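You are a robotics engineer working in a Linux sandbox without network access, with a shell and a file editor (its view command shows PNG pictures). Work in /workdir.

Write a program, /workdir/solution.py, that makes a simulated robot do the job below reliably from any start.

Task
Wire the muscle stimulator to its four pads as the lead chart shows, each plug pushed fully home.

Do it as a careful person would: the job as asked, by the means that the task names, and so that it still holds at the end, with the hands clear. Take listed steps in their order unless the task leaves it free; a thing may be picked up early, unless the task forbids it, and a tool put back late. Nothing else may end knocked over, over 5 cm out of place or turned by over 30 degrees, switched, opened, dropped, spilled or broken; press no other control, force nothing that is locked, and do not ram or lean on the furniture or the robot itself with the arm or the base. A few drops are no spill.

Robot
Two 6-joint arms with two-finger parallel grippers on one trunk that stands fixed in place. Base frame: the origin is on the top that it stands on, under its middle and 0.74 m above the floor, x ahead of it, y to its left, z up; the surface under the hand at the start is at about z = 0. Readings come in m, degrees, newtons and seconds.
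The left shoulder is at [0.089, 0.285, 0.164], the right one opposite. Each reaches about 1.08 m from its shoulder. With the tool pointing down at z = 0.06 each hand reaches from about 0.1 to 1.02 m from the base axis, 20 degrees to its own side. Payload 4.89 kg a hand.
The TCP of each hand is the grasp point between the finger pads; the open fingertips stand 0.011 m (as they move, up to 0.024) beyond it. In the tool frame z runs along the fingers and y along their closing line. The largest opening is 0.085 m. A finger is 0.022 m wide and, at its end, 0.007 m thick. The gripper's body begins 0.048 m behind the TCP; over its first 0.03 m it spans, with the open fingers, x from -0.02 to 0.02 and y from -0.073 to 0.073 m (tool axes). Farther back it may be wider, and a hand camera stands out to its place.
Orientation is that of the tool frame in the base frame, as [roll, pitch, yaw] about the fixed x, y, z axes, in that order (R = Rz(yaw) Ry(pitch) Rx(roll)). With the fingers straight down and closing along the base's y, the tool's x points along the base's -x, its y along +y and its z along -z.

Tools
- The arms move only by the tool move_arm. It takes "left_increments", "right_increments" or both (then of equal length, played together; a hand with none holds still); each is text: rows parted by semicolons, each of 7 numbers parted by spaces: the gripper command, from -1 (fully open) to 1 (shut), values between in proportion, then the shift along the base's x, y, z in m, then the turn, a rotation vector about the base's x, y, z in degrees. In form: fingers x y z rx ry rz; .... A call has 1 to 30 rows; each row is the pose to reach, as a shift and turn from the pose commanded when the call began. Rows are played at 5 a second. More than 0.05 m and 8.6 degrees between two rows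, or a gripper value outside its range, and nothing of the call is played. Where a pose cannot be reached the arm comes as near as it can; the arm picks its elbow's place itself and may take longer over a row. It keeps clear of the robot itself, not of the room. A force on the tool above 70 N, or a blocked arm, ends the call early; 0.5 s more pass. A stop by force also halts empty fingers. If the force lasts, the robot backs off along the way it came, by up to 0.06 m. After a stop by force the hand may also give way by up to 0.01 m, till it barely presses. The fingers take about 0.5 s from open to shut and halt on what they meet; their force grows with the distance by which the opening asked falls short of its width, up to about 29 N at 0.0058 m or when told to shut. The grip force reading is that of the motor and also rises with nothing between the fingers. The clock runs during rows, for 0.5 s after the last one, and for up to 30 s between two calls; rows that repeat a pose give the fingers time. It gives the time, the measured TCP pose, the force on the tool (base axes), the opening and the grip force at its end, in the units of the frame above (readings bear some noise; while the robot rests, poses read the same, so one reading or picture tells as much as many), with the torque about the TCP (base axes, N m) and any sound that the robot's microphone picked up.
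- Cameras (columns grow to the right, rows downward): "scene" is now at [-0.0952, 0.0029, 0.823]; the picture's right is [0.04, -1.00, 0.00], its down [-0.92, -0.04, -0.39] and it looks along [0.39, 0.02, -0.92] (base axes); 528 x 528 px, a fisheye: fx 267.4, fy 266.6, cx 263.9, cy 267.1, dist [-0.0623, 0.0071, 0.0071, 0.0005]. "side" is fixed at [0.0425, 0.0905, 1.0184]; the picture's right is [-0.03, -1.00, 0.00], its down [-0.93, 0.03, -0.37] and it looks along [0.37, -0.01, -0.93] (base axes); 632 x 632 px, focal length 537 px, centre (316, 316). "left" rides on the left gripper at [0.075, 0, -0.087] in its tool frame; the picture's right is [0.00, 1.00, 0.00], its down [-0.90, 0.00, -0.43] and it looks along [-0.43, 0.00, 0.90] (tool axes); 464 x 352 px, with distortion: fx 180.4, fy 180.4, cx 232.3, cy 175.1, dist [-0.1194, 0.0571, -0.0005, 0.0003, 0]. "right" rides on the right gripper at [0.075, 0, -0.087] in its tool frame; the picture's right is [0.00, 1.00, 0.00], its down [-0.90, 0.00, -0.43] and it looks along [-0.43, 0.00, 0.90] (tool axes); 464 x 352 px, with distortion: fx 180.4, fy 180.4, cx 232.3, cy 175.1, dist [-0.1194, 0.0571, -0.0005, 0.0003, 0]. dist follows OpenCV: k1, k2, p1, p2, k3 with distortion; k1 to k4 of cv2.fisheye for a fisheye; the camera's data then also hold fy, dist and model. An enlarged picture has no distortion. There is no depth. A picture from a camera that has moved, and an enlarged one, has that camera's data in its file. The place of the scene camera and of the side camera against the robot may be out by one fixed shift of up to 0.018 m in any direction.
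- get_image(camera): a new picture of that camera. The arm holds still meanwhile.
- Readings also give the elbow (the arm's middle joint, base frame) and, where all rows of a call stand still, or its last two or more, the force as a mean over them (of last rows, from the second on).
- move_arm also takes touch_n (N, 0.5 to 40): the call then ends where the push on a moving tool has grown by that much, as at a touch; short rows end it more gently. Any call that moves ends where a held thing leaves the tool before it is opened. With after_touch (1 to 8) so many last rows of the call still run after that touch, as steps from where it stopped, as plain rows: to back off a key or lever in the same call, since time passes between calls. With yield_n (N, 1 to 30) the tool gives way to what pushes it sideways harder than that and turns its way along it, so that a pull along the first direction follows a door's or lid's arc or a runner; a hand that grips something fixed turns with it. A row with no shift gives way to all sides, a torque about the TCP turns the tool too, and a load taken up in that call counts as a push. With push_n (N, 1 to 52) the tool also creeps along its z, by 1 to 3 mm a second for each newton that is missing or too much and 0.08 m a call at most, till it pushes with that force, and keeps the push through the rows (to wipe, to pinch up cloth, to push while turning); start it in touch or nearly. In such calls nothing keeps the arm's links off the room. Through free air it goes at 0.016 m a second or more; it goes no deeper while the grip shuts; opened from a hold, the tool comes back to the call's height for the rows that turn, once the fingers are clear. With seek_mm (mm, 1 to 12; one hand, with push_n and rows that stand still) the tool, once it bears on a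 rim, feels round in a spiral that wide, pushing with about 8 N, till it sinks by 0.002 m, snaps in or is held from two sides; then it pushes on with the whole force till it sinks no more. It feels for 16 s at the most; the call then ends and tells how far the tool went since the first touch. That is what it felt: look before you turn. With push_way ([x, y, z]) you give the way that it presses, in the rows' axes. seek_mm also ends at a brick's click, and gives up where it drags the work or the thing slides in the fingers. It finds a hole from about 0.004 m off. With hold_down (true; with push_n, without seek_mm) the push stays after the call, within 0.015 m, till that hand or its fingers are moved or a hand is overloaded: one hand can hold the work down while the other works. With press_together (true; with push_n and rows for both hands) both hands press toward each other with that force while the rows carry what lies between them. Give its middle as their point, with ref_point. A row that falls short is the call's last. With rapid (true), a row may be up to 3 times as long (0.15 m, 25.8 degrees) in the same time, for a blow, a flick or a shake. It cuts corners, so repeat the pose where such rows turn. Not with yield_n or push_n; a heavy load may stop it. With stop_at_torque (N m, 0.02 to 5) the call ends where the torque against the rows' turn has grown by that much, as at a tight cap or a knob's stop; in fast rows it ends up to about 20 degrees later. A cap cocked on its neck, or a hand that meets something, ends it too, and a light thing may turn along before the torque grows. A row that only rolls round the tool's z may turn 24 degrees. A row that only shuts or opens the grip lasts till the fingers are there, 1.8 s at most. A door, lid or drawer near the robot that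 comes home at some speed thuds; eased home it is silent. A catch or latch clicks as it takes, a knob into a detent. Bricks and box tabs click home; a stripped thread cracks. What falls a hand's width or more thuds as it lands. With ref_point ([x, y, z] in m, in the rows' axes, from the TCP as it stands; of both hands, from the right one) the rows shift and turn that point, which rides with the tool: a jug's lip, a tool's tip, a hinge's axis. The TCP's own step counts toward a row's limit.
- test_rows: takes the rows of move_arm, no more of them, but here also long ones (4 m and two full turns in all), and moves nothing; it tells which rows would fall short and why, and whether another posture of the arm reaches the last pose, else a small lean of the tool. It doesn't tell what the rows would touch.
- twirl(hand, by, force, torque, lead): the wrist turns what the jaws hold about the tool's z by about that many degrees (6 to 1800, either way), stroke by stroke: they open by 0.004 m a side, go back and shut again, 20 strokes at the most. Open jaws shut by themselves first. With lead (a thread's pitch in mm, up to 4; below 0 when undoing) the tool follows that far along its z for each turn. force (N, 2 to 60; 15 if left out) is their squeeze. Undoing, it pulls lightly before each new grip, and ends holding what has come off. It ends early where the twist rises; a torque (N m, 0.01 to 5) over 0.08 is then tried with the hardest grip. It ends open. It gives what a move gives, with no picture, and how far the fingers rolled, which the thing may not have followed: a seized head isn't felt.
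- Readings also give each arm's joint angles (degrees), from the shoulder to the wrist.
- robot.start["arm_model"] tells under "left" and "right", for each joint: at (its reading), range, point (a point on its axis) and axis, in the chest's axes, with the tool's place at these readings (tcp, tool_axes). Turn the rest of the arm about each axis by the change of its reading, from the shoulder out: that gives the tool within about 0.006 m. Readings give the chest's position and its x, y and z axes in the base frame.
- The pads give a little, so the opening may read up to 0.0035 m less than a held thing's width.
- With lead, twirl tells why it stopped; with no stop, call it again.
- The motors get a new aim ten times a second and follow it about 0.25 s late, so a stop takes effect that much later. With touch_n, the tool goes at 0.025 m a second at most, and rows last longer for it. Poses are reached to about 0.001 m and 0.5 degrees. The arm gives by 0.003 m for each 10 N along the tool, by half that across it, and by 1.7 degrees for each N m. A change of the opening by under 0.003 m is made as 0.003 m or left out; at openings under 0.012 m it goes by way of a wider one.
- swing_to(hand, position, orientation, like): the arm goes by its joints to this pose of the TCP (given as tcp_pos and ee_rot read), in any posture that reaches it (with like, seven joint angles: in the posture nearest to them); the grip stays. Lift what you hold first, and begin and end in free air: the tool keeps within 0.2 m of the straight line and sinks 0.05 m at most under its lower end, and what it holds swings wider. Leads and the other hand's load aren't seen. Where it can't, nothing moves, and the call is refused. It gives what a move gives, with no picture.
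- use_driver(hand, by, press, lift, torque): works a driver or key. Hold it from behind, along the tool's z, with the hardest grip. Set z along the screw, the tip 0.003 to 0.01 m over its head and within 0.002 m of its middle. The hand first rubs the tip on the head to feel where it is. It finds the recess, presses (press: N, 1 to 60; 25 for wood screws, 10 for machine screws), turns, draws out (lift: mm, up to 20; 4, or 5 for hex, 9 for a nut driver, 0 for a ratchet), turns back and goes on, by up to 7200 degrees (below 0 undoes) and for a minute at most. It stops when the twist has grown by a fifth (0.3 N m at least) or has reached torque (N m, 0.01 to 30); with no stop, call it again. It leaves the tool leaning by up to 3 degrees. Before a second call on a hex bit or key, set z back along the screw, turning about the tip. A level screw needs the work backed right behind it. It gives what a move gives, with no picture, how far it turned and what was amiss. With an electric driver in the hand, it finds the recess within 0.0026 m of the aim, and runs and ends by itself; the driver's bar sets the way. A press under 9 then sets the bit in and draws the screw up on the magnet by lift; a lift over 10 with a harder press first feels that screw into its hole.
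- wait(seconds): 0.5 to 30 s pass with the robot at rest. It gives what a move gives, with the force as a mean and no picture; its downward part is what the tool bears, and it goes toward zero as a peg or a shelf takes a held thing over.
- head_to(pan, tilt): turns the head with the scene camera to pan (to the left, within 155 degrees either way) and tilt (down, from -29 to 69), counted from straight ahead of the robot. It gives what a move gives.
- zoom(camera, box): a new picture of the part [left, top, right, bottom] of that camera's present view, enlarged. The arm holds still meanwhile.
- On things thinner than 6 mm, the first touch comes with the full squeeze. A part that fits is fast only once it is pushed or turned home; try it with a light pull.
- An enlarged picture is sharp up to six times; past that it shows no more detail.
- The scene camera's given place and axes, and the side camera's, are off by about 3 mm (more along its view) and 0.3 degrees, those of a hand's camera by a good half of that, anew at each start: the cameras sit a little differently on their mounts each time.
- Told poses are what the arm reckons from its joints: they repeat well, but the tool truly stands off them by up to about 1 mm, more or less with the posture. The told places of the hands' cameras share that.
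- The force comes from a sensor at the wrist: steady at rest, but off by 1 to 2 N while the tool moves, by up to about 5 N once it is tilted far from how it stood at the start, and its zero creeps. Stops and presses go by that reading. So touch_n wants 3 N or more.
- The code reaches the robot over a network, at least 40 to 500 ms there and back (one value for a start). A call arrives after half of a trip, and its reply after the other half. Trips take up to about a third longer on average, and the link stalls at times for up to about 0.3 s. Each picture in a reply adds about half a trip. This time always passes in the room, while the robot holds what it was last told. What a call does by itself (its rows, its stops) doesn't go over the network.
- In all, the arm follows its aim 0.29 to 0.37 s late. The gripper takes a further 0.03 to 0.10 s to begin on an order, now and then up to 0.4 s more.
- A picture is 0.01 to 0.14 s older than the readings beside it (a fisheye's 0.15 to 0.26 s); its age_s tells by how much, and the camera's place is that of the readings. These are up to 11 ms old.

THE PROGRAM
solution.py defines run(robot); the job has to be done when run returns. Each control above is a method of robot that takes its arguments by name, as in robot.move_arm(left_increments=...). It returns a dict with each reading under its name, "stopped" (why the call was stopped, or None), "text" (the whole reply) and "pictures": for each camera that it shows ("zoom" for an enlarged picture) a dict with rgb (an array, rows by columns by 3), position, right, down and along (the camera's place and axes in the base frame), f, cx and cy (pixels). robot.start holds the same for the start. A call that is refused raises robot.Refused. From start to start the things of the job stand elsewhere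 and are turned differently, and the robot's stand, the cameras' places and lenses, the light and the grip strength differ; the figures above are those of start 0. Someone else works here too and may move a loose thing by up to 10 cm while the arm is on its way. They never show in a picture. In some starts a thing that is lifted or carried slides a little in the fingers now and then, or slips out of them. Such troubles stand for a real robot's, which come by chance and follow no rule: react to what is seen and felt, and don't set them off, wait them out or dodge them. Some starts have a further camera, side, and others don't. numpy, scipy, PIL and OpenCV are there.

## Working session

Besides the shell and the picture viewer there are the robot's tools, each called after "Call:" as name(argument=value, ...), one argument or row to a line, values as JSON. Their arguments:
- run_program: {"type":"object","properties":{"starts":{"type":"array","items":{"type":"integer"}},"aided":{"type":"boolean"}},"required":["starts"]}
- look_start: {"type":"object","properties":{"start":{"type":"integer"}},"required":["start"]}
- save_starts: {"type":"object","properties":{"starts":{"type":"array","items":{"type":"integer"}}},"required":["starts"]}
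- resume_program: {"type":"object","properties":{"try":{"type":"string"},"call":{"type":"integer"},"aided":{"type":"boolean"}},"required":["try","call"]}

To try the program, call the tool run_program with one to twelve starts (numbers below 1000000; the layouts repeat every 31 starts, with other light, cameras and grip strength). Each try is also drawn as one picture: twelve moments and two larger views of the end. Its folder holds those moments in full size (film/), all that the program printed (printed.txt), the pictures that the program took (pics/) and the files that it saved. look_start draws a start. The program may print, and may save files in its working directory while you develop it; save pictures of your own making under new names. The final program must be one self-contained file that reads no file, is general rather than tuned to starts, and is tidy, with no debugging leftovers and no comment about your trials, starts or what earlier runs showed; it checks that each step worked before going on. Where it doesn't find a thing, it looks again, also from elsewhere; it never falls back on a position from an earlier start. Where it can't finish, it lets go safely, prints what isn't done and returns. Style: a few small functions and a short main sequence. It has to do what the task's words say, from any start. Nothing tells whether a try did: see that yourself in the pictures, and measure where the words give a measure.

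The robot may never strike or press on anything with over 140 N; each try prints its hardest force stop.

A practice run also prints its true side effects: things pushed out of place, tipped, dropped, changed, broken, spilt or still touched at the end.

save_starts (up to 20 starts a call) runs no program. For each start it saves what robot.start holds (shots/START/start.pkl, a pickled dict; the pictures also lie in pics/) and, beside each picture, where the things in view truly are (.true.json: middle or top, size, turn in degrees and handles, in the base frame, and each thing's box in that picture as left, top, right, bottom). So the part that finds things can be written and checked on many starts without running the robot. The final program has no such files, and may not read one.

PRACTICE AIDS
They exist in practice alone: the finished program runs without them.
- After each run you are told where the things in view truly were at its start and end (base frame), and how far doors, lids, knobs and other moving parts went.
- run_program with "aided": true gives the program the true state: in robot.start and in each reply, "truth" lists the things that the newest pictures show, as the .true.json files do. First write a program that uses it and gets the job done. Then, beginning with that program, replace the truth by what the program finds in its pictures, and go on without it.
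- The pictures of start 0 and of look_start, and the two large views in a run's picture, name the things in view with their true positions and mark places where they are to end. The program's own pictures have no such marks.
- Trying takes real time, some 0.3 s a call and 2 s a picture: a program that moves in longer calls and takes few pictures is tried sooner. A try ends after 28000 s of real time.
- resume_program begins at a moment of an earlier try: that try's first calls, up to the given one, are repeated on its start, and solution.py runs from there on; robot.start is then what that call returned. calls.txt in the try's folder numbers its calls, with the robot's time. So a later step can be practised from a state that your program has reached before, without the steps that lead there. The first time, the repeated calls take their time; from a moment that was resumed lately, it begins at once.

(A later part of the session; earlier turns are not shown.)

```bash
cd /workdir && cat src/p3_scene.py src/p6_main.py
```

```text
# ---------------------------------------------------------------- the scene

@dataclass
class Lead:
    """A line of the chart. Each end ('pad', 'output') that was put in is noted with how it was held, and its gap."""
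    colour: str
    output: int
    letter: str
    pad: int
    seated: dict = field(default_factory=dict)
    gaps: dict = field(default_factory=dict)
    setbacks: list = field(default_factory=list)
    snags: int = 0
    moved: bool = False

    def undone(self):
        return [end for end in THINGS if self.gaps.get(end, PIN) > HOME]


@dataclass
class Scene:
    """What the head camera shows. Marks are the points of the table that have a lead's colour."""
    eye: np.ndarray
    arms: dict
    leads: list
    poses: dict
    first: 'Scene' = None
    wall: float = 9.0
    clutter: np.ndarray = None
    marks: dict = field(default_factory=dict)
    cords: dict = field(default_factory=dict)
    plugs: dict = field(default_factory=dict)
    obstacles: list = field(default_factory=list)
    braces: dict = field(default_factory=dict)

    def hole(self, lead, end):
        """Where this end of the lead belongs, and the way that it goes in."""
        pose = self.poses[end]
        if end == 'pad':
            return placed(pose, PADS[lead.pad]), -UP
        return placed(pose, SOCKETS[lead.output]), heading(pose[3])

    def seated_body(self, lead, end, length):
        hole, way = self.hole(lead, end)
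        return hole - np.linspace(0.004, length, 8)[:, None] * way

    def shadow(self, points):
        """The points of the table that these points hide from the head camera."""
        return (self.eye + (points - self.eye) * self.eye[2] / (self.eye[2] - points[..., 2:]))[..., :2]

    def cover(self, end):
        """The points of the table that the board or the stimulator stands on or hides."""
        box, top = SHAPES[end]
        return self.shadow(np.vstack([footprint(self.poses[end], box, z) for z in np.linspace(0, top, 5)]))

    def map_obstacles(self):
        """List what stands on the table, each as the points that it covers and its height."""
        board, case = self.poses['pad'], self.poses['output']
        found = [(self.clutter, 0.2), (footprint(case, CASE), CASE_TOP), (footprint(board, BOARD), BOARD_TOP),
                 (np.vstack([ring(pad, 0.012, 12)[0] for pad in placed(board, PADS)]), PADS[0, 2])]
        for lead in self.leads:
            for end in lead.seated:
                body = self.seated_body(lead, end, 0.045)
                found.append((np.vstack([ring(point, PLUG_RADIUS, 6)[0] for point in body]), body[-1, 2] + PLUG_RADIUS))
        self.obstacles = [(cKDTree(points[:, :2]), top) for points, top in found if len(points)]
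        self.braces = {}


def footprint(pose, box, z=0):
    return placed(pose, at_height(grid(box[::2], box[1::2], 0.005), z).reshape(-1, 3))


def distance_to(xy, points, most=1.0):
    """How far each of the places xy lies from the nearest of the points, on the table."""
    if not len(points):
        return np.full(np.shape(xy)[:-1], most)
    tree = cKDTree(np.asarray(points)[:, :2])
    return np.minimum(tree.query(np.asarray(xy)[..., :2], distance_upper_bound=most)[0], most)


def near(xy, points, distance):
    return distance_to(xy, points, distance) < distance


class Head:
    """The camera on the robot's head."""

    def __init__(self, robot):
        self.robot, self.lens, self.chart, self.first = robot, None, None, None

    def aim(self, pan):
        self.robot.head_to(pan=pan, tilt=67)
        self.lens = self.robot.get_image(camera='scene')['pictures']['scene']

    def look(self, points):
        """An undistorted picture that takes in these points."""
        pixels = project(self.lens, points)
        middle, half = (pixels.min(0) + pixels.max(0)) / 2, np.ptp(pixels, axis=0).max() / 2
        box = np.clip([middle - half, middle + half], 0, self.lens['rgb'].shape[1::-1]).ravel()
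        return self.robot.zoom(camera='scene', box=np.round(box).astype(int).tolist())['pictures']['zoom']

    def look_over(self, xs, ys):
        return self.look([[x, y, 0] for x in np.linspace(*xs, 3) for y in np.linspace(*ys, 3)])

    def behind_chart(self, xy):
        """Which places on the table the chart hides."""
        sheet = np.linalg.inv(chart_sheet(find_bars(self.chart)))
        spots = cv2.perspectiveTransform(project(self.chart, at_height(xy, 0)), sheet)
        return inside(spots[..., 0], spots[..., 1], (-0.3, 1.3, -2.5, 3.6))


def find_wall(view, xy):
    """The y of the dark crease at the foot of a wall to the left, if there is one."""
    profile = np.median(view[xy[:, 0, 0] > 0.25].mean(-1), 0)
    dip = (ndimage.gaussian_filter1d(profile, 12) - ndimage.gaussian_filter1d(profile, 2)) * (xy[0, :, 1] > 0.5)
    return xy[0, dip.argmax(), 1] if dip.max() > 0.1 else 9.0


def large_parts(mask, gap, area, step):
    """The parts of a mask, joined over this gap, that cover at least this area."""
    parts, _ = ndimage.label(cv2.dilate(np.uint8(mask), disc(gap, step)))
    return (np.bincount(parts.ravel(), mask.ravel())[parts] * step ** 2 > area) & (parts > 0)


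def find_clutter(view, step, known):
    """Mask of whatever else stands on the table, with all that it hides."""
    edges = (ndimage.gaussian_gradient_magnitude(view.mean(-1), 0.002 / step) > 15 * step) & ~known
    edges &= large_parts(edges, 0.012, 0.0006, step)
    border = int(0.05 / step)
    closed = cv2.morphologyEx(np.pad(np.uint8(edges), border), cv2.MORPH_CLOSE, disc(0.06, step))
    closed[-border:] = closed[:, :border] = 1
    filled = ndimage.binary_fill_holes(closed)[border:-border, border:-border]
    return filled & large_parts(filled, step, 0.003, step)


def find_flats(pics):
    """Poses of the board, which takes the leads' pad ends, and of the stimulator."""
    yaws = range(-45, 46, 3)
    poses = {'pad': find_flat(pics, 'pad', (0.1, -0.3), (0.55, 0.6), yaws, 0.45),
             'output': find_flat(pics, 'output', (0.2, -0.1), (0.5, 0.7), yaws, 0.35)}
    if any(pose is None for pose in poses.values()):
        raise Trouble('the pad board or the stimulator is not in view')
    return poses


def find_leads(scene, masks, xy, step):
    """Note the marks, the cord and the loose plugs of each lead."""
    for colour, mask in masks.items():
        mask = mask * large_parts(mask > 0.5, 0.009, 0.00012, step)
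        scene.marks[colour], scene.cords[colour], scene.plugs[colour] = xy[mask > 0.5], [], []
        lead = next(lead for lead in scene.leads if lead.colour == colour)
        if len(scene.marks[colour]):
            crop = ndimage.find_objects(cv2.dilate(np.uint8(mask > 0.5), disc(0.02, step)))[0]
            seated = [spot for end in lead.seated for spot in scene.shadow(scene.seated_body(lead, end, 0.05))]
            cord = find_cord(mask[crop], xy[crop], step, range(0, 180, 10), 0.015)
            slant = (scene.marks[colour].mean(0) - scene.eye[:2]) / scene.eye[2]
            plugs = find_plugs(mask[crop], xy[crop], step, range(0, 360, 10), slant)
            scene.cords[colour] = [spot for spot in cord if not near(spot, seated, 0.05)]
            scene.plugs[colour] = [plug for plug in plugs if not near(plug, seated, 0.02)][:2 - len(lead.seated)]


def check_seats(head, scene, end):
    """Measure how deep the plugs at this end sit; those that are gone count as loose again."""
    pose, box = scene.poses[end], BOARD if end == 'pad' else (-0.12, 0.06, -0.11, 0.11)
    pic = head.look(footprint(pose, box, 0.04))
    scene.poses[end] = fit_flat(pic, end, pose)
    for lead in scene.leads:
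        if end in lead.seated:
            lead.gaps[end] = seat_gap(pic, lead.colour, *scene.hole(lead, end))
            if lead.gaps[end] is None:
                del lead.gaps[end], lead.seated[end]
    scene.poses[end] = pose


def survey(head, arms, leads):
    """Find everything on the table; both arms have to be parked."""
    pics = [head.look_over((0.02, 0.66), (y - 0.24, y + 0.24)) for y in (-0.24, 0.22, 0.7)]
    scene, step = Scene(pics[0]['position'], arms, leads, find_flats(pics)), 0.0015
    for end in THINGS:
        if any(end in lead.seated for lead in leads):
            check_seats(head, scene, end)
    xy = grid((0.0, -0.5), (0.66, 1.0), step)
    view = top_view(pics, at_height(xy, 0.004))
    scene.wall = find_wall(view, xy)
    bases = near(xy, scene.shadow(np.vstack([forward(hand, PARK)[2][:, :3] for hand in MIRROR])), 0.11)
    post = near(xy, scene.shadow(POST_BALLS[[0, 1, 2, -1], :3]), 0.07)
    label = near(xy, scene.shadow(footprint(scene.poses['output'], LABEL, CASE_TOP)), 0.008)
    things = near(xy, np.vstack([scene.cover(end) for end in THINGS]), 0.025)
    masks = {colour: lead_mask(view, colour, step) * ~label for colour in HUES}
    masks['blue'] *= ~near(xy, scene.shadow(np.vstack([forward(hand, PARK)[2][3:, :3] for hand in MIRROR])), 0.085)
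    coloured = cv2.dilate(np.uint8(sum(masks.values()) > 0.5), disc(0.022, step)) > 0
    clutter = head.behind_chart(xy) | find_clutter(
        view, step, bases | post | things | coloured | (xy[..., 1] > scene.wall - 0.03))
    scene.clutter = xy[::4, ::4][clutter[::4, ::4]]
    scene.first = head.first = head.first or scene
    scene.clutter = np.unique(np.vstack([scene.clutter, scene.first.clutter]), axis=0)
    find_leads(scene, {colour: mask * ~clutter * (xy[..., 1] < scene.wall + 0.01) for colour, mask in masks.items()},
               xy, step)
    scene.map_obstacles()
    return scene


def look_at_chart(head):
    """An enlarged picture of the lead chart."""
    for y in (0.15, -0.1, 0.4, -0.35):
        wide = head.look_over((0.45, 0.9), (y - 0.28, y + 0.28))
        with suppress(Trouble):
            corners = np.float32([[[-0.4, -2.5], [1.4, -2.5], [-0.4, 4], [1.4, 4]]])
            pixels = cv2.perspectiveTransform(corners, chart_sheet(find_bars(wide)))[0] - [wide['cx'], wide['cy']]
            return head.look(wide['position'] + wide['along'] * wide['f'] + pixels @ [wide['right'], wide['down']])
    raise Trouble('the lead chart is not in view')


def read_wiring(head):
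    """The leads as the chart lists them, each with its output and its pad."""
    head.chart = look_at_chart(head)
    board = find_flats([head.look_over((0.02, 0.66), (y - 0.24, y + 0.24)) for y in (-0.1, 0.35)])['pad']
    letters = read_pads(head.look(footprint(board, 1.15 * np.array(BOARD))), board)
    return [Lead(colour, output, letter, letters.index(letter))
            for output, (colour, letter) in enumerate(read_chart(head.chart))]


# ---------------------------------------------------------------- keeping clear

def clearance(scene, hand, pose, alone=False):
    """The least gap, at this pose, between the arm and the scene, itself and (unless alone) the other arm."""
    q = inverse(hand, pose)
    if q is None:
        return -1
    (_, links, base), tool = forward(hand, q), hand_balls(pose)
    balls = np.vstack([tool, links])
    gaps = [scene.wall - 0.005 - (balls[:, 1] + balls[:, 3]).max(),
            np.subtract(*np.vstack([tool[~FINGER_BALLS], links])[:, 2:].T).min() + 0.01,
            gaps_between(balls[:len(tool) + 6], base).min() - 0.036, gaps_between(tool, links[8:]).min() - 0.03,
            gaps_between(balls, POST_BALLS).min()]
    for tree, top in scene.obstacles:
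        gaps.append((np.hypot(tree.query(balls[:, :2])[0], np.maximum(balls[:, 2] - top, 0)) - balls[:, 3]).min())
    if not alone:
        gaps.append(gaps_between(np.vstack([balls, base]), scene.arms[OTHER[hand]].balls).min() - ARMS_APART)
    return min(gaps)


def room(scene, hand, *poses):
    return min(clearance(scene, hand, pose) for pose in poses)


def best_of(options, gap_of, enough=0.015, least=0.002):
    """Of (cost, option) pairs, the option with the most room for its cost; None if none has room."""
    best, score = None, -np.inf
    for cost, option in sorted(options, key=lambda pair: pair[0]):
        if enough - cost <= score:
            break
        gap = min(gap_of(option), enough)
        if gap > least and gap - cost > score:
            best, score = option, gap - cost
    return best


def travel(arm, scene, goal, via=(), step=0.045, least=-0.005):
    """Swing the arm to a pose, raising it or swinging it out on the way as far as it takes to pass everything."""
    stops = [inverse(arm.hand, pose) for pose in (arm.told, *via, goal)]
    stops[0] = arm.q if stops[0] is None else stops[0]
    if any(q is None for q in stops):
        raise Trouble(f'that is out of the {arm.hand} arm\'s reach')

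    def path(detours):
        first, last = (q - [out, rise, 0, rise / 2, 0, 0] for q, (out, rise) in zip((stops[0], stops[-1]), detours))
        corners = [stops[0], first, *stops[1:-1], last, stops[-1]]
        return [pose for a, b in zip(corners, corners[1:]) for pose in swung(arm.hand, a, b, step)] or [goal]

    def gap(detours):
        least_gap, floor = 1, min(arm.told[0][2], goal[0][2]) - 0.04
        for pose in path(detours):
            if least_gap > least and min(np.linalg.norm(pose[0] - end[0]) for end in (arm.told, goal)) > 0.03:
                least_gap = min(least_gap, clearance(scene, arm.hand, pose), pose[0][2] - floor)
        return least_gap
    options = product([(0, 0), (0, 10), (0, 20), (0, 35), (15, 5), (30, 15)], repeat=2)
    detours = best_of([(np.sum(detours) / 4000, detours) for detours in options], gap, 0.025, least)
    if detours is None:
        raise Trouble(f'the {arm.hand} arm has no clear way there')
    arm.follow(path(detours))


def park(arm, scene):
    travel(arm, scene, forward(arm.hand, PARK)[0], least=-9)




# ---------------------------------------------------------------- the job

MOST_STEPS = 40


def open_work(scene):
    """The leads that need work, the most urgent first; once all are wired, those that lie against the robot."""
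    def urgency(lead):
        marks = scene.marks[lead.colour]
        in_the_way = near(marks, footprint(scene.poses['output'], (-0.18, -0.05, -0.11, 0.11)), 0.005).sum() > 50
        left = not len(marks) or marks[:, 1].mean() > scene.poses['pad'][1] + 0.1
        return len(lead.setbacks) // 3, not lead.seated, pinned_by(scene, lead) is None, not in_the_way, left, lead.output
    return sorted([lead for lead in scene.leads if lead.undone()]
                  or [lead for lead in scene.leads if foot_touched(scene, lead) is not None], key=urgency)


def plan_step(scene, lead):
    """What to do next for a lead: the place that is concerned, the action and its further arguments."""
    if not lead.undone():
        choice = choose_tug(scene, lead)
        return choice[1], tug_cord, choice
    end, case = lead.undone()[0], scene.poses['output']
    if end in lead.seated:
        return scene.hole(lead, end)[0], push_again, [end]
    if not setbacks_at(lead, case) and (choice := plan_slide(scene)):
        return case, slide_back, choice
    grips = {end: usable_grips(scene, lead, end) for end in THINGS if end not in lead.seated}
    if choice := choose_plug(scene, lead, grips):
        return choice[0], plug_in, choice
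    hand, spot, stance, hang = choose_lift(scene, lead)
    DEBUG.append(('pinch', hand, spot, stance, hang))
    return spot, move_lead, (hand, spot, stance, plan_carry(scene, lead, grips, hand, pinch_pose(spot, *stance), hang))


def put_back(arm, scene):
    arm.play(straight(arm.told, shifted(arm.told, 0.03 * UP), 0.02))
    travel(arm, scene, shifted(arm.taken_at, 0.04 * UP), step=0.03)
    arm.play(straight(arm.told, shifted(arm.taken_at, 0.003 * UP), 0.005), touch_n=6)


def withdraw(scene):
    """Put back what a hand still holds, lift the hands clear and park both arms."""
    arms = sorted(scene.arms.values(), key=lambda arm: not arm.bracing)
    for arm in arms:
        if arm.taken_at is not None and arm.width > 0.001:
            with suppress(Trouble):
                put_back(arm, scene)
        if arm.bracing:
            arm.bracing, clear = False, shifted(arm.pose, 0.018 * UP)
            arm.play([clear] + straight(clear, backed(clear, 0.06), 0.03))
        elif arm.opening == 0 or arm.pose[0][2] < 0.1:
            let_go(arm)
    for arm in arms + arms:
        if abs(arm.q - PARK).max() > 3:
            with suppress(Trouble):
                park(arm, scene)


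def take_step(scene):
    """Do one step for the most urgent lead that allows one."""
    for lead in open_work(scene):
        try:
            place, action, arguments = plan_step(scene, lead)
        except Trouble as trouble:
            print(f'{lead.colour} lead: {trouble}')
            continue
        DEBUG.append(('work', lead.colour, lead.undone(), action.__name__, place, arguments[1:] if action is plug_in else arguments[2:] if action in (slide_back, tug_cord) else ''))
        try:
            action(scene, lead, *arguments)
        except Trouble as trouble:
            print(f'{lead.colour} lead: {trouble}')
            lead.setbacks.append(place[:2])
        return withdraw(scene)
    raise Trouble('no lead can be worked on')


def clear_the_view(arms):
    """Raise the arms that are not parked, then swing them to where they park."""
    arms = [arm for arm in arms.values() if abs(arm.q - PARK).max() > 3]
    for arm in arms:
        arm.opening = GAPE
        arm.play(swung(arm.hand, arm.q, np.r_[arm.q[0], PARK[1:]], 0.045))
    for arm in arms:
        arm.play(swung(arm.hand, arm.q, PARK, 0.045))


def report(leads):
    """Print what is left undone."""
    ends = [f'the {lead.colour} lead into {f"pad {lead.letter}" if end == "pad" else f"output {lead.output + 1}"}'
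            for lead in leads for end in lead.undone()]
    print('Not done:', ', '.join(ends) or ('a cord still lies against the robot' if leads else 'none of the wiring'))


def run(robot):
    arms, head, leads = {hand: Arm(robot, hand) for hand in MIRROR}, Head(robot), []
    pans = [0, 15, -15, 30, 0, 8]
    head.aim(pans.pop(0))
    for _ in range(MOST_STEPS):
        try:
            clear_the_view(arms)
            leads = leads or read_wiring(head)
            scene = survey(head, arms, leads)
            if not open_work(scene):
                return
            take_step(scene)
        except Trouble as trouble:
            print(trouble)
            if not pans:
                break
            head.aim(pans.pop(0))
    report(leads)
```

```bash
cd /workdir && cat src/p4_plugs.py
```

```text
# ---------------------------------------------------------------- taking a plug

GAPE = 0.026
LEANS = {'pad': (48, 42, 55, 36), 'output': (7, 16, -5, -12, -20)}


def tool_axes(way, across, lean):
    """Tool axes with the fingers leaning from 'across' toward 'way', and the camera on that side."""
    way, side, across = plug_axes(way, across).T
    z = np.sin(np.radians(lean)) * way + np.cos(np.radians(lean)) * across
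    return np.c_[np.cross(side, z), side, z]


def grasp_pose(spot, lean, behind, height):
    """TCP pose with the pads' lowest corner at this height, this far behind a spot on the table."""
    R = tool_axes(heading(spot[3]), -UP, lean)
    corner = at_height(spot[:2], height) - behind * heading(spot[3])
    return corner - R @ [-PAD_HALF * np.sign(lean), 0, FINGERTIP], R


def plug_grasp(plug, lean):
    """TCP pose that takes a lying plug by the rear part of its body."""
    rise, slope = PLUG_RADIUS - 0.0004, np.radians(abs(lean))
    span = min(rise / np.tan(slope), 2 * PAD_HALF * np.cos(slope)) - rise * np.tan(slope)
    return grasp_pose(plug, lean, 0.006 + max(-lean / 2000, 0) + np.sign(lean) * span / 2, 0.0004)


def planned_hold(lean):
    """The middle and the axis, in the tool frame, of a plug taken with this lean."""
    p, R = plug_grasp(np.zeros(4), lean)
    return (PLUG_RADIUS * UP - p) @ R, X @ R


def in_base(pose, hold):
    return pose[0] + pose[1] @ hold[0], pose[1] @ hold[1]


def backed(pose, distance):
    return shifted(pose, -distance * pose[1][:, 2])


def grasp_room(scene, hand, colour, grasp, opening, own):
    """The least gap round the hand as it comes down on a lead, leaving out that lead within this half width."""
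    gaps = [room(scene, hand, *(backed(grasp, distance) for distance in (0, 0.045, 0.09)))]
    for other, marks in scene.marks.items():
        x, y, z = ((at_height(marks, 0.003) - grasp[0]) @ grasp[1]).T
        apart = np.max([abs(x) - PAD_HALF, abs(y) - opening / 2 - 0.007, z - FINGERTIP], 0)
        gaps.append(0.004 + 3 * apart[(abs(y) > own) | (other != colour)].min(initial=1))
    return min(gaps)


def plug_room(scene, lead, plug, hand, lean, own=0.011):
    return grasp_room(scene, hand, lead.colour, plug_grasp(plug, lean), GAPE, own)


def usable_grips(scene, lead, end):
    """(cost, hand, lean of the fingers) for each way in which this end can be put in."""
    grips = []
    for hand, (rank, lean) in product(MIRROR, enumerate(LEANS[end])):
        if choice := choose_across(scene, lead, end, hand, planned_hold(lean)):
            grips.append((0.002 * rank + choice[1], hand, lean))
    if not grips:
        raise Trouble(f'its {end} is out of reach')
    return grips


def setbacks_at(lead, spot):
    return sum(near(spot, [other], 0.025) for other in lead.setbacks)


def lies_well(scene, lead):
    """Whether a loose lead lies near its pad, under nothing and with nothing tall in between."""
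    marks, hole = scene.marks[lead.colour], scene.hole(lead, 'pad')[0]
    if len(scene.plugs[lead.colour]) < 2 or not near(np.array(scene.plugs[lead.colour]), [hole], 0.47).all():
        return False
    tall = np.vstack([scene.clutter, footprint(scene.poses['output'], CASE)[:, :2]])
    return lead.moved or not (near(np.linspace(marks[::10], hole[:2], 20), tall, 0.012).any()
                              or near(marks, footprint(scene.poses['pad'], BOARD), 0.005).any())


def choose_plug(scene, lead, grips):
    """(plug, hand, lean) for the lead's next end, such that a loose second plug can be taken after it; or None."""
    plugs, end = scene.plugs[lead.colour], lead.undone()[0]
    if not lead.seated and not lies_well(scene, lead):
        return None

    def gap(option):
        second = [other for other in plugs if other is not option[0]]
        return min([plug_room(scene, lead, *option)]
                   + [max(plug_room(scene, lead, other, *grip[1:], 1) for grip in grips['output']) for other in second])
    return best_of([(cost + distance_to(plug, [scene.hole(lead, end)[0]]) / 1000 + 0.004 * setbacks_at(lead, plug),
                     (plug, hand, lean))
                    for plug in plugs for cost, hand, lean in grips[end] if setbacks_at(lead, plug) < 2], gap)


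def sight(arm, colour, spot, z, finder):
    """Of the poses that the finder picks out in the hand camera's view, the one most like this spot."""
    step = 0.001
    xy = grid(spot[:2] - 0.06, spot[:2] + 0.06, step)
    view = top_view([arm.look(at_height(spot[:2], z), 2.2)], at_height(xy, z))
    found = [other for other in finder(lead_mask(view, colour, step), xy, step, spot[3] + np.arange(-30, 31, 3))
             if near(other, [spot], 0.03)]
    if not found:
        raise Trouble(f'the {colour} lead is not where it was')
    return min(found, key=lambda other: np.linalg.norm(other[:2] - spot[:2]) + abs(other[3] - spot[3]) / 2000)


def come_down(arm, scene, grasp):
    """Lower the open fingers to a grasp on the table, feeling for anything beneath them."""
    if clearance(scene, arm.hand, grasp) < -0.012:
        raise Trouble('there is no room for the hand')
    arm.go(shifted(backed(grasp, 0.012), 0.01 * UP), 0.03)
    arm.play(straight(arm.told, grasp, 0.004), touch_n=6)
    if np.linalg.norm(arm.pose[0] - grasp[0]) > 0.0028:
        raise Trouble('something lies in the way of the fingers')


def pick_plug(arm, scene, colour, plug, lean):
    """Pick a plug off the table; gives its middle and axis in the tool frame."""
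    arm.opening = GAPE
    travel(arm, scene, backed(plug_grasp(plug, lean), 0.09))
    plug = sight(arm, colour, plug, PLUG_RADIUS, find_plugs)
    come_down(arm, scene, plug_grasp(plug, lean))
    middle = at_height(plug[:2], PLUG_RADIUS)
    middle, axis = fit_plug(arm.look(middle, 4.5), colour, middle, heading(plug[3]), (0.003, 0.003, 0.003, 5, 3))
    sag = turn(Y, 0.5 + lean / 20)  # The weight of the cord turns the plug a little in the fingers.
    hold = (middle - arm.pose[0]) @ arm.pose[1] * [1, 0, 1], sag @ unit(axis @ arm.pose[1] * [1, 0, 1])
    DEBUG.append(('hold', *hold))
    arm.take()
    arm.go(shifted(arm.told, 0.08 * UP), 0.02)
    return check_hold(arm, colour, hold)


def check_hold(arm, colour, hold):
    """How the plug sits in the fingers now."""
    if not 0.009 < arm.width < 0.0135:
        raise Trouble(f'the {colour} plug is not in the fingers')
    pic = arm.look(in_base(arm.pose, hold)[0] + 0.003 * arm.pose[1] @ hold[1], 4.5)
    hold = hold[0] * [1, 0, 1] + finger_middle(pic, arm.pose, arm.width) * Y, hold[1]
    middle, axis = in_base(arm.pose, hold)
    slid = (fit_plug(pic, colour, middle, axis, (0.004, 0.001, 0.0002, 0.1, 0.1))[0] - middle) @ axis
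    return hold[0] + slid * hold[1], hold[1]


def let_go(arm, opening=GAPE):
    arm.grip(opening)
    arm.taken_at, clear = None, backed(arm.told, 0.04)
    arm.play(straight(arm.told, clear, 0.02) + straight(clear, shifted(clear, 0.06 * UP), 0.03))


# ---------------------------------------------------------------- plugging in

MISSES = (0, 0), (0, 1.6), (0, -1.6), (1.5, 0), (-1.5, 0), (0, 3.2), (0, -3.2)


def entry_pose(hold, hole, way, across, depth):
    """TCP pose that puts the held pin's tip this deep into a hole, with the fingers leaning to 'across'."""
    R = plug_axes(way, across) @ plug_axes(hold[1], UP).T
    return hole + (depth - PIN - BODY / 2) * way - R @ hold[0], R


def viewpoints(hold, end, hole, way, across):
    """Poses from which the hand camera takes in the whole thing, and from which it aims."""
    pose = entry_pose(hold, hole, way, across, 0)
    if end == 'pad':
        return shifted(pose, 0.13 * UP - 0.06 * across), shifted(pose, 0.04 * UP)
    return shifted(pose, 0.05 * way + 0.06 * UP - 0.08 * across), shifted(pose, 0.025 * way + 0.068 * UP)


def stretch(hand, pose):
    """The share of its length that the arm needs for a pose."""
    q = inverse(hand, pose)
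    return 9 if q is None else np.cos(np.radians(q[2] / 2))


def brace_options(scene, hand):
    """Costs and poses for pressing on the stimulator with this hand, and the balls that then cover its arm."""
    if hand not in scene.braces:
        found = []
        for v, side, lean, yaw in product((-0.065, 0, 0.065), range(-120, 121, 30), (15, 35, 55), (-90, 0, 90, 180)):
            R = turn(heading(side + 90), lean) @ tool_axes(heading(yaw), -UP, 0)
            pose = placed(scene.poses['output'], [0.025, v, CASE_TOP + 0.02]) - FINGERTIP * R[:, 2], R
            if stretch(hand, pose) < 0.97 and clearance(scene, hand, pose, alone=True) > 0.006:
                found.append((lean / 10000, pose, arm_balls(hand, inverse(hand, pose))))
        scene.braces[hand] = found
    return scene.braces[hand]


def brace_gaps(scene, hand, poses):
    """For each way of bracing with the other hand, the room that it leaves this one at these poses."""
    options = brace_options(scene, OTHER[hand])
    if not options or any(inverse(hand, pose) is None for pose in poses):
        return np.array([-1])
    ours = np.vstack([arm_balls(hand, inverse(hand, pose)) for pose in poses])
    return gaps_between(np.vstack([balls for *_, balls in options]), ours).reshape(len(options), -1).min(1) - ARMS_APART


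def choose_across(scene, lead, end, hand, hold):
    """The way that the fingers lean to at the hole, and its cost; None if they have no room there."""
    hole, way = scene.hole(lead, end)
    if end == 'pad':
        options = [(abs(a - 90) / 30000, heading(a) * MIRROR[hand]) for a in range(-90, 270, 15)]
    else:
        options = [(a ** 2 / 250000, turn(way, a) @ -UP) for a in range(-55, 56, 5)]

    def gap(option):
        poses = [entry_pose(hold, hole, way, option[0], depth) for depth in (-0.012, PIN)]
        views = viewpoints(hold, end, hole, way, option[0])
        least = min(room(scene, hand, *poses, *views), *((0.985 - stretch(hand, pose)) / 3 for pose in (*poses, *views)))
        return min(least, brace_gaps(scene, hand, poses).max() / 2) if end == 'output' and least > 0 else least
    return best_of([(cost, (across, cost)) for cost, across in options], gap, 0.008, 0)


def carry(arm, scene, lead, end, hold):
    """Bring the held plug over its hole and find the thing again there; gives the way the fingers lean to."""
    for _ in range(3):
        choice = choose_across(scene, lead, end, arm.hand, hold)
        if choice is None:
            raise Trouble('there is no room to put its plug in')
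        across, via, before = choice[0], [], scene.poses[end]
        goal = viewpoints(hold, end, *scene.hole(lead, end), across)[0]
        if lead.seated and arm.taken_at is not None and np.linalg.norm(goal[0] - arm.told[0]) > 0.2:
            anchor = scene.hole(lead, *lead.seated)[0]
            tops = [(at_height(anchor[:2], z), goal[1]) for z in (0.38, 0.34, 0.3, 0.26, 0.22)]
            via = [top for top in tops if clearance(scene, arm.hand, top) > 0][:1]
        travel(arm, scene, goal, via, 0.035)
        pic = arm.look(placed(before, [0, 0, 0.04]), 1.25)
        pose = find_flat([pic], end, before[:2] - 0.12, before[:2] + 0.12, before[3] + np.arange(-30, 31, 3), 0.3)
        if pose is None:
            raise Trouble(f'the {THINGS[end]} is not where it was')
        scene.poses[end] = pose
        scene.map_obstacles()
        if np.linalg.norm(pose[:2] - before[:2]) < 0.03 and abs(pose[3] - before[3]) < 10:
            scene.poses[end] = fit_flat(pic, end, pose)
            return across
    raise Trouble(f'the {THINGS[end]} does not keep still')


def depth_of(arm, hold, hole, way):
    middle, axis = in_base(arm.pose, hold)
    return (middle + (BODY / 2 + PIN) * axis - hole) @ way


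def take_aim(arm, scene, lead, end, hold, across):
    """Measure the thing from close by; gives its hole and the way in."""
    hole, way = scene.hole(lead, end)
    arm.go(viewpoints(hold, end, hole, way, across)[1], 0.03)
    middle = hole if end == 'pad' else placed(scene.poses[end], [0.01, 0, CASE_TOP])
    scene.poses[end] = fit_flat(arm.look(middle, 2 if end == 'pad' else 1.5), end, scene.poses[end])
    return scene.hole(lead, end)


def brace(scene, hand, way):
    """Set the other hand on the stimulator, in line with this one's push and clear of it."""
    arm, at = scene.arms[OTHER[hand]], scene.arms[hand].pose
    options = []
    for (cost, pose, _), gap in zip(brace_options(scene, arm.hand), brace_gaps(scene, hand, [at, shifted(at, 0.01 * way)])):
        aside = np.cross(backed(pose, -FINGERTIP)[0] - at[0], way)[2]
        options.append((cost + 1.5 * aside ** 2, (pose, gap)))
    for _ in range(4):
        choice = best_of(options, lambda option: min(option[1], 0.015 + clearance(scene, arm.hand, backed(option[0], 0.06))),
                         0.025, -0.005)
        if choice is None:
            break
        arm.opening = 0.012
        try:
            travel(arm, scene, backed(choice[0], 0.06))
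        except Trouble:
            options = [pair for pair in options if angle_of(pair[1][0][1] @ choice[0][1].T) > 35]
            continue
        arm.bracing = True
        arm.go(choice[0], 0.02)
        return arm
    raise Trouble('there is no room to hold the stimulator')


def bear_down(arm):
    arm.play([arm.told] * 9, push_n=32, push_way=[0, 0, -1], hold_down=True)
    if arm.force[2] < 15:
        raise Trouble(f'the {arm.hand} hand does not bear on the stimulator')


def find_hole(arm, hold, hole, way, across):
    """Try the pin lightly at and round the aim; True once it enters."""
    for miss in MISSES:
        aim = hole + plug_axes(way, across)[:, 1:] @ miss / 1000
        arm.follow([entry_pose(hold, aim, way, across, -0.0025)])
        arm.play(straight(arm.told, entry_pose(hold, aim, way, across, 0.007), 0.001), touch_n=6)
        DEBUG.append(('peck', miss, round(float(depth_of(arm, hold, hole, way)) * 1e3, 1), hold))
        if depth_of(arm, hold, hole, way) > 0.0027:
            return True
        arm.follow([entry_pose(hold, aim, way, across, -0.005)])
    return False


def push_home(scene, arm, end, hold, hole, way):
    """Push the entered plug home and let go; where it binds, a new grip lets it set itself straight."""
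    helper = brace(scene, arm.hand, way) if end == 'output' else None
    for again in (False, True):
        if again:
            arm.grip(0.017)
            arm.grip(0)
        if helper:
            bear_down(helper)
        left = max(PIN - depth_of(arm, hold, hole, way), 0.002)
        arm.play(straight(arm.told, shifted(arm.told, (left + 0.009) * way), 0.0016), touch_n=15)
        if abs(arm.force @ way) > 6:
            arm.play([shifted(arm.pose, -0.0005 * way)])
        DEBUG.append(('pushed', round(float(depth_of(arm, hold, hole, way)) * 1e3, 1), (in_base(arm.pose, hold)[0] + BODY / 2 * in_base(arm.pose, hold)[1] - hole) @ plug_axes(way, arm.pose[1][:, 2]) * 1e3))
        if depth_of(arm, hold, hole, way) > PIN - 0.001:
            break
    let_go(arm)


def plug_in(scene, lead, plug, hand, lean):
    """Pick up a plug and put it into the lead's next hole."""
    arm, end = scene.arms[hand], lead.undone()[0]
    hold = pick_plug(arm, scene, lead.colour, plug, lean)
    across = carry(arm, scene, lead, end, hold)
    for _ in range(2):
        hole, way = take_aim(arm, scene, lead, end, hold, across)
        hold = check_hold(arm, lead.colour, hold)
        before = entry_pose(hold, hole, way, across, -0.012)
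        above = shifted(before, 0.068 * UP * (end == 'output'))
        arm.follow(straight(arm.told, above, 0.03) + straight(above, before, 0.025))
        if find_hole(arm, hold, hole, way, across):
            lead.seated[end], arm.taken_at = (hand, hold), None
            return push_home(scene, arm, end, hold, hole, way)
        arm.follow([before] + straight(before, above, 0.025))
    raise Trouble(f'the {lead.colour} plug does not enter its hole')


def push_again(scene, lead, end):
    """Take hold of a plug that stands out of its hole, and push it home."""
    hand, hold = lead.seated[end]
    arm = scene.arms[hand]
    arm.opening = GAPE
    across = carry(arm, scene, lead, end, hold)
    hole, way = take_aim(arm, scene, lead, end, hold, across)
    grasp = entry_pose(hold, hole, way, across, PIN - lead.gaps[end])
    arm.go(backed(grasp, 0.04), 0.03)
    arm.go(grasp, 0.005, touch_n=8)
    arm.grip(0)
    if not 0.009 < arm.width < 0.0165:
        raise Trouble(f'the {lead.colour} plug is not in the fingers')
    push_home(scene, arm, end, hold, hole, way)
```

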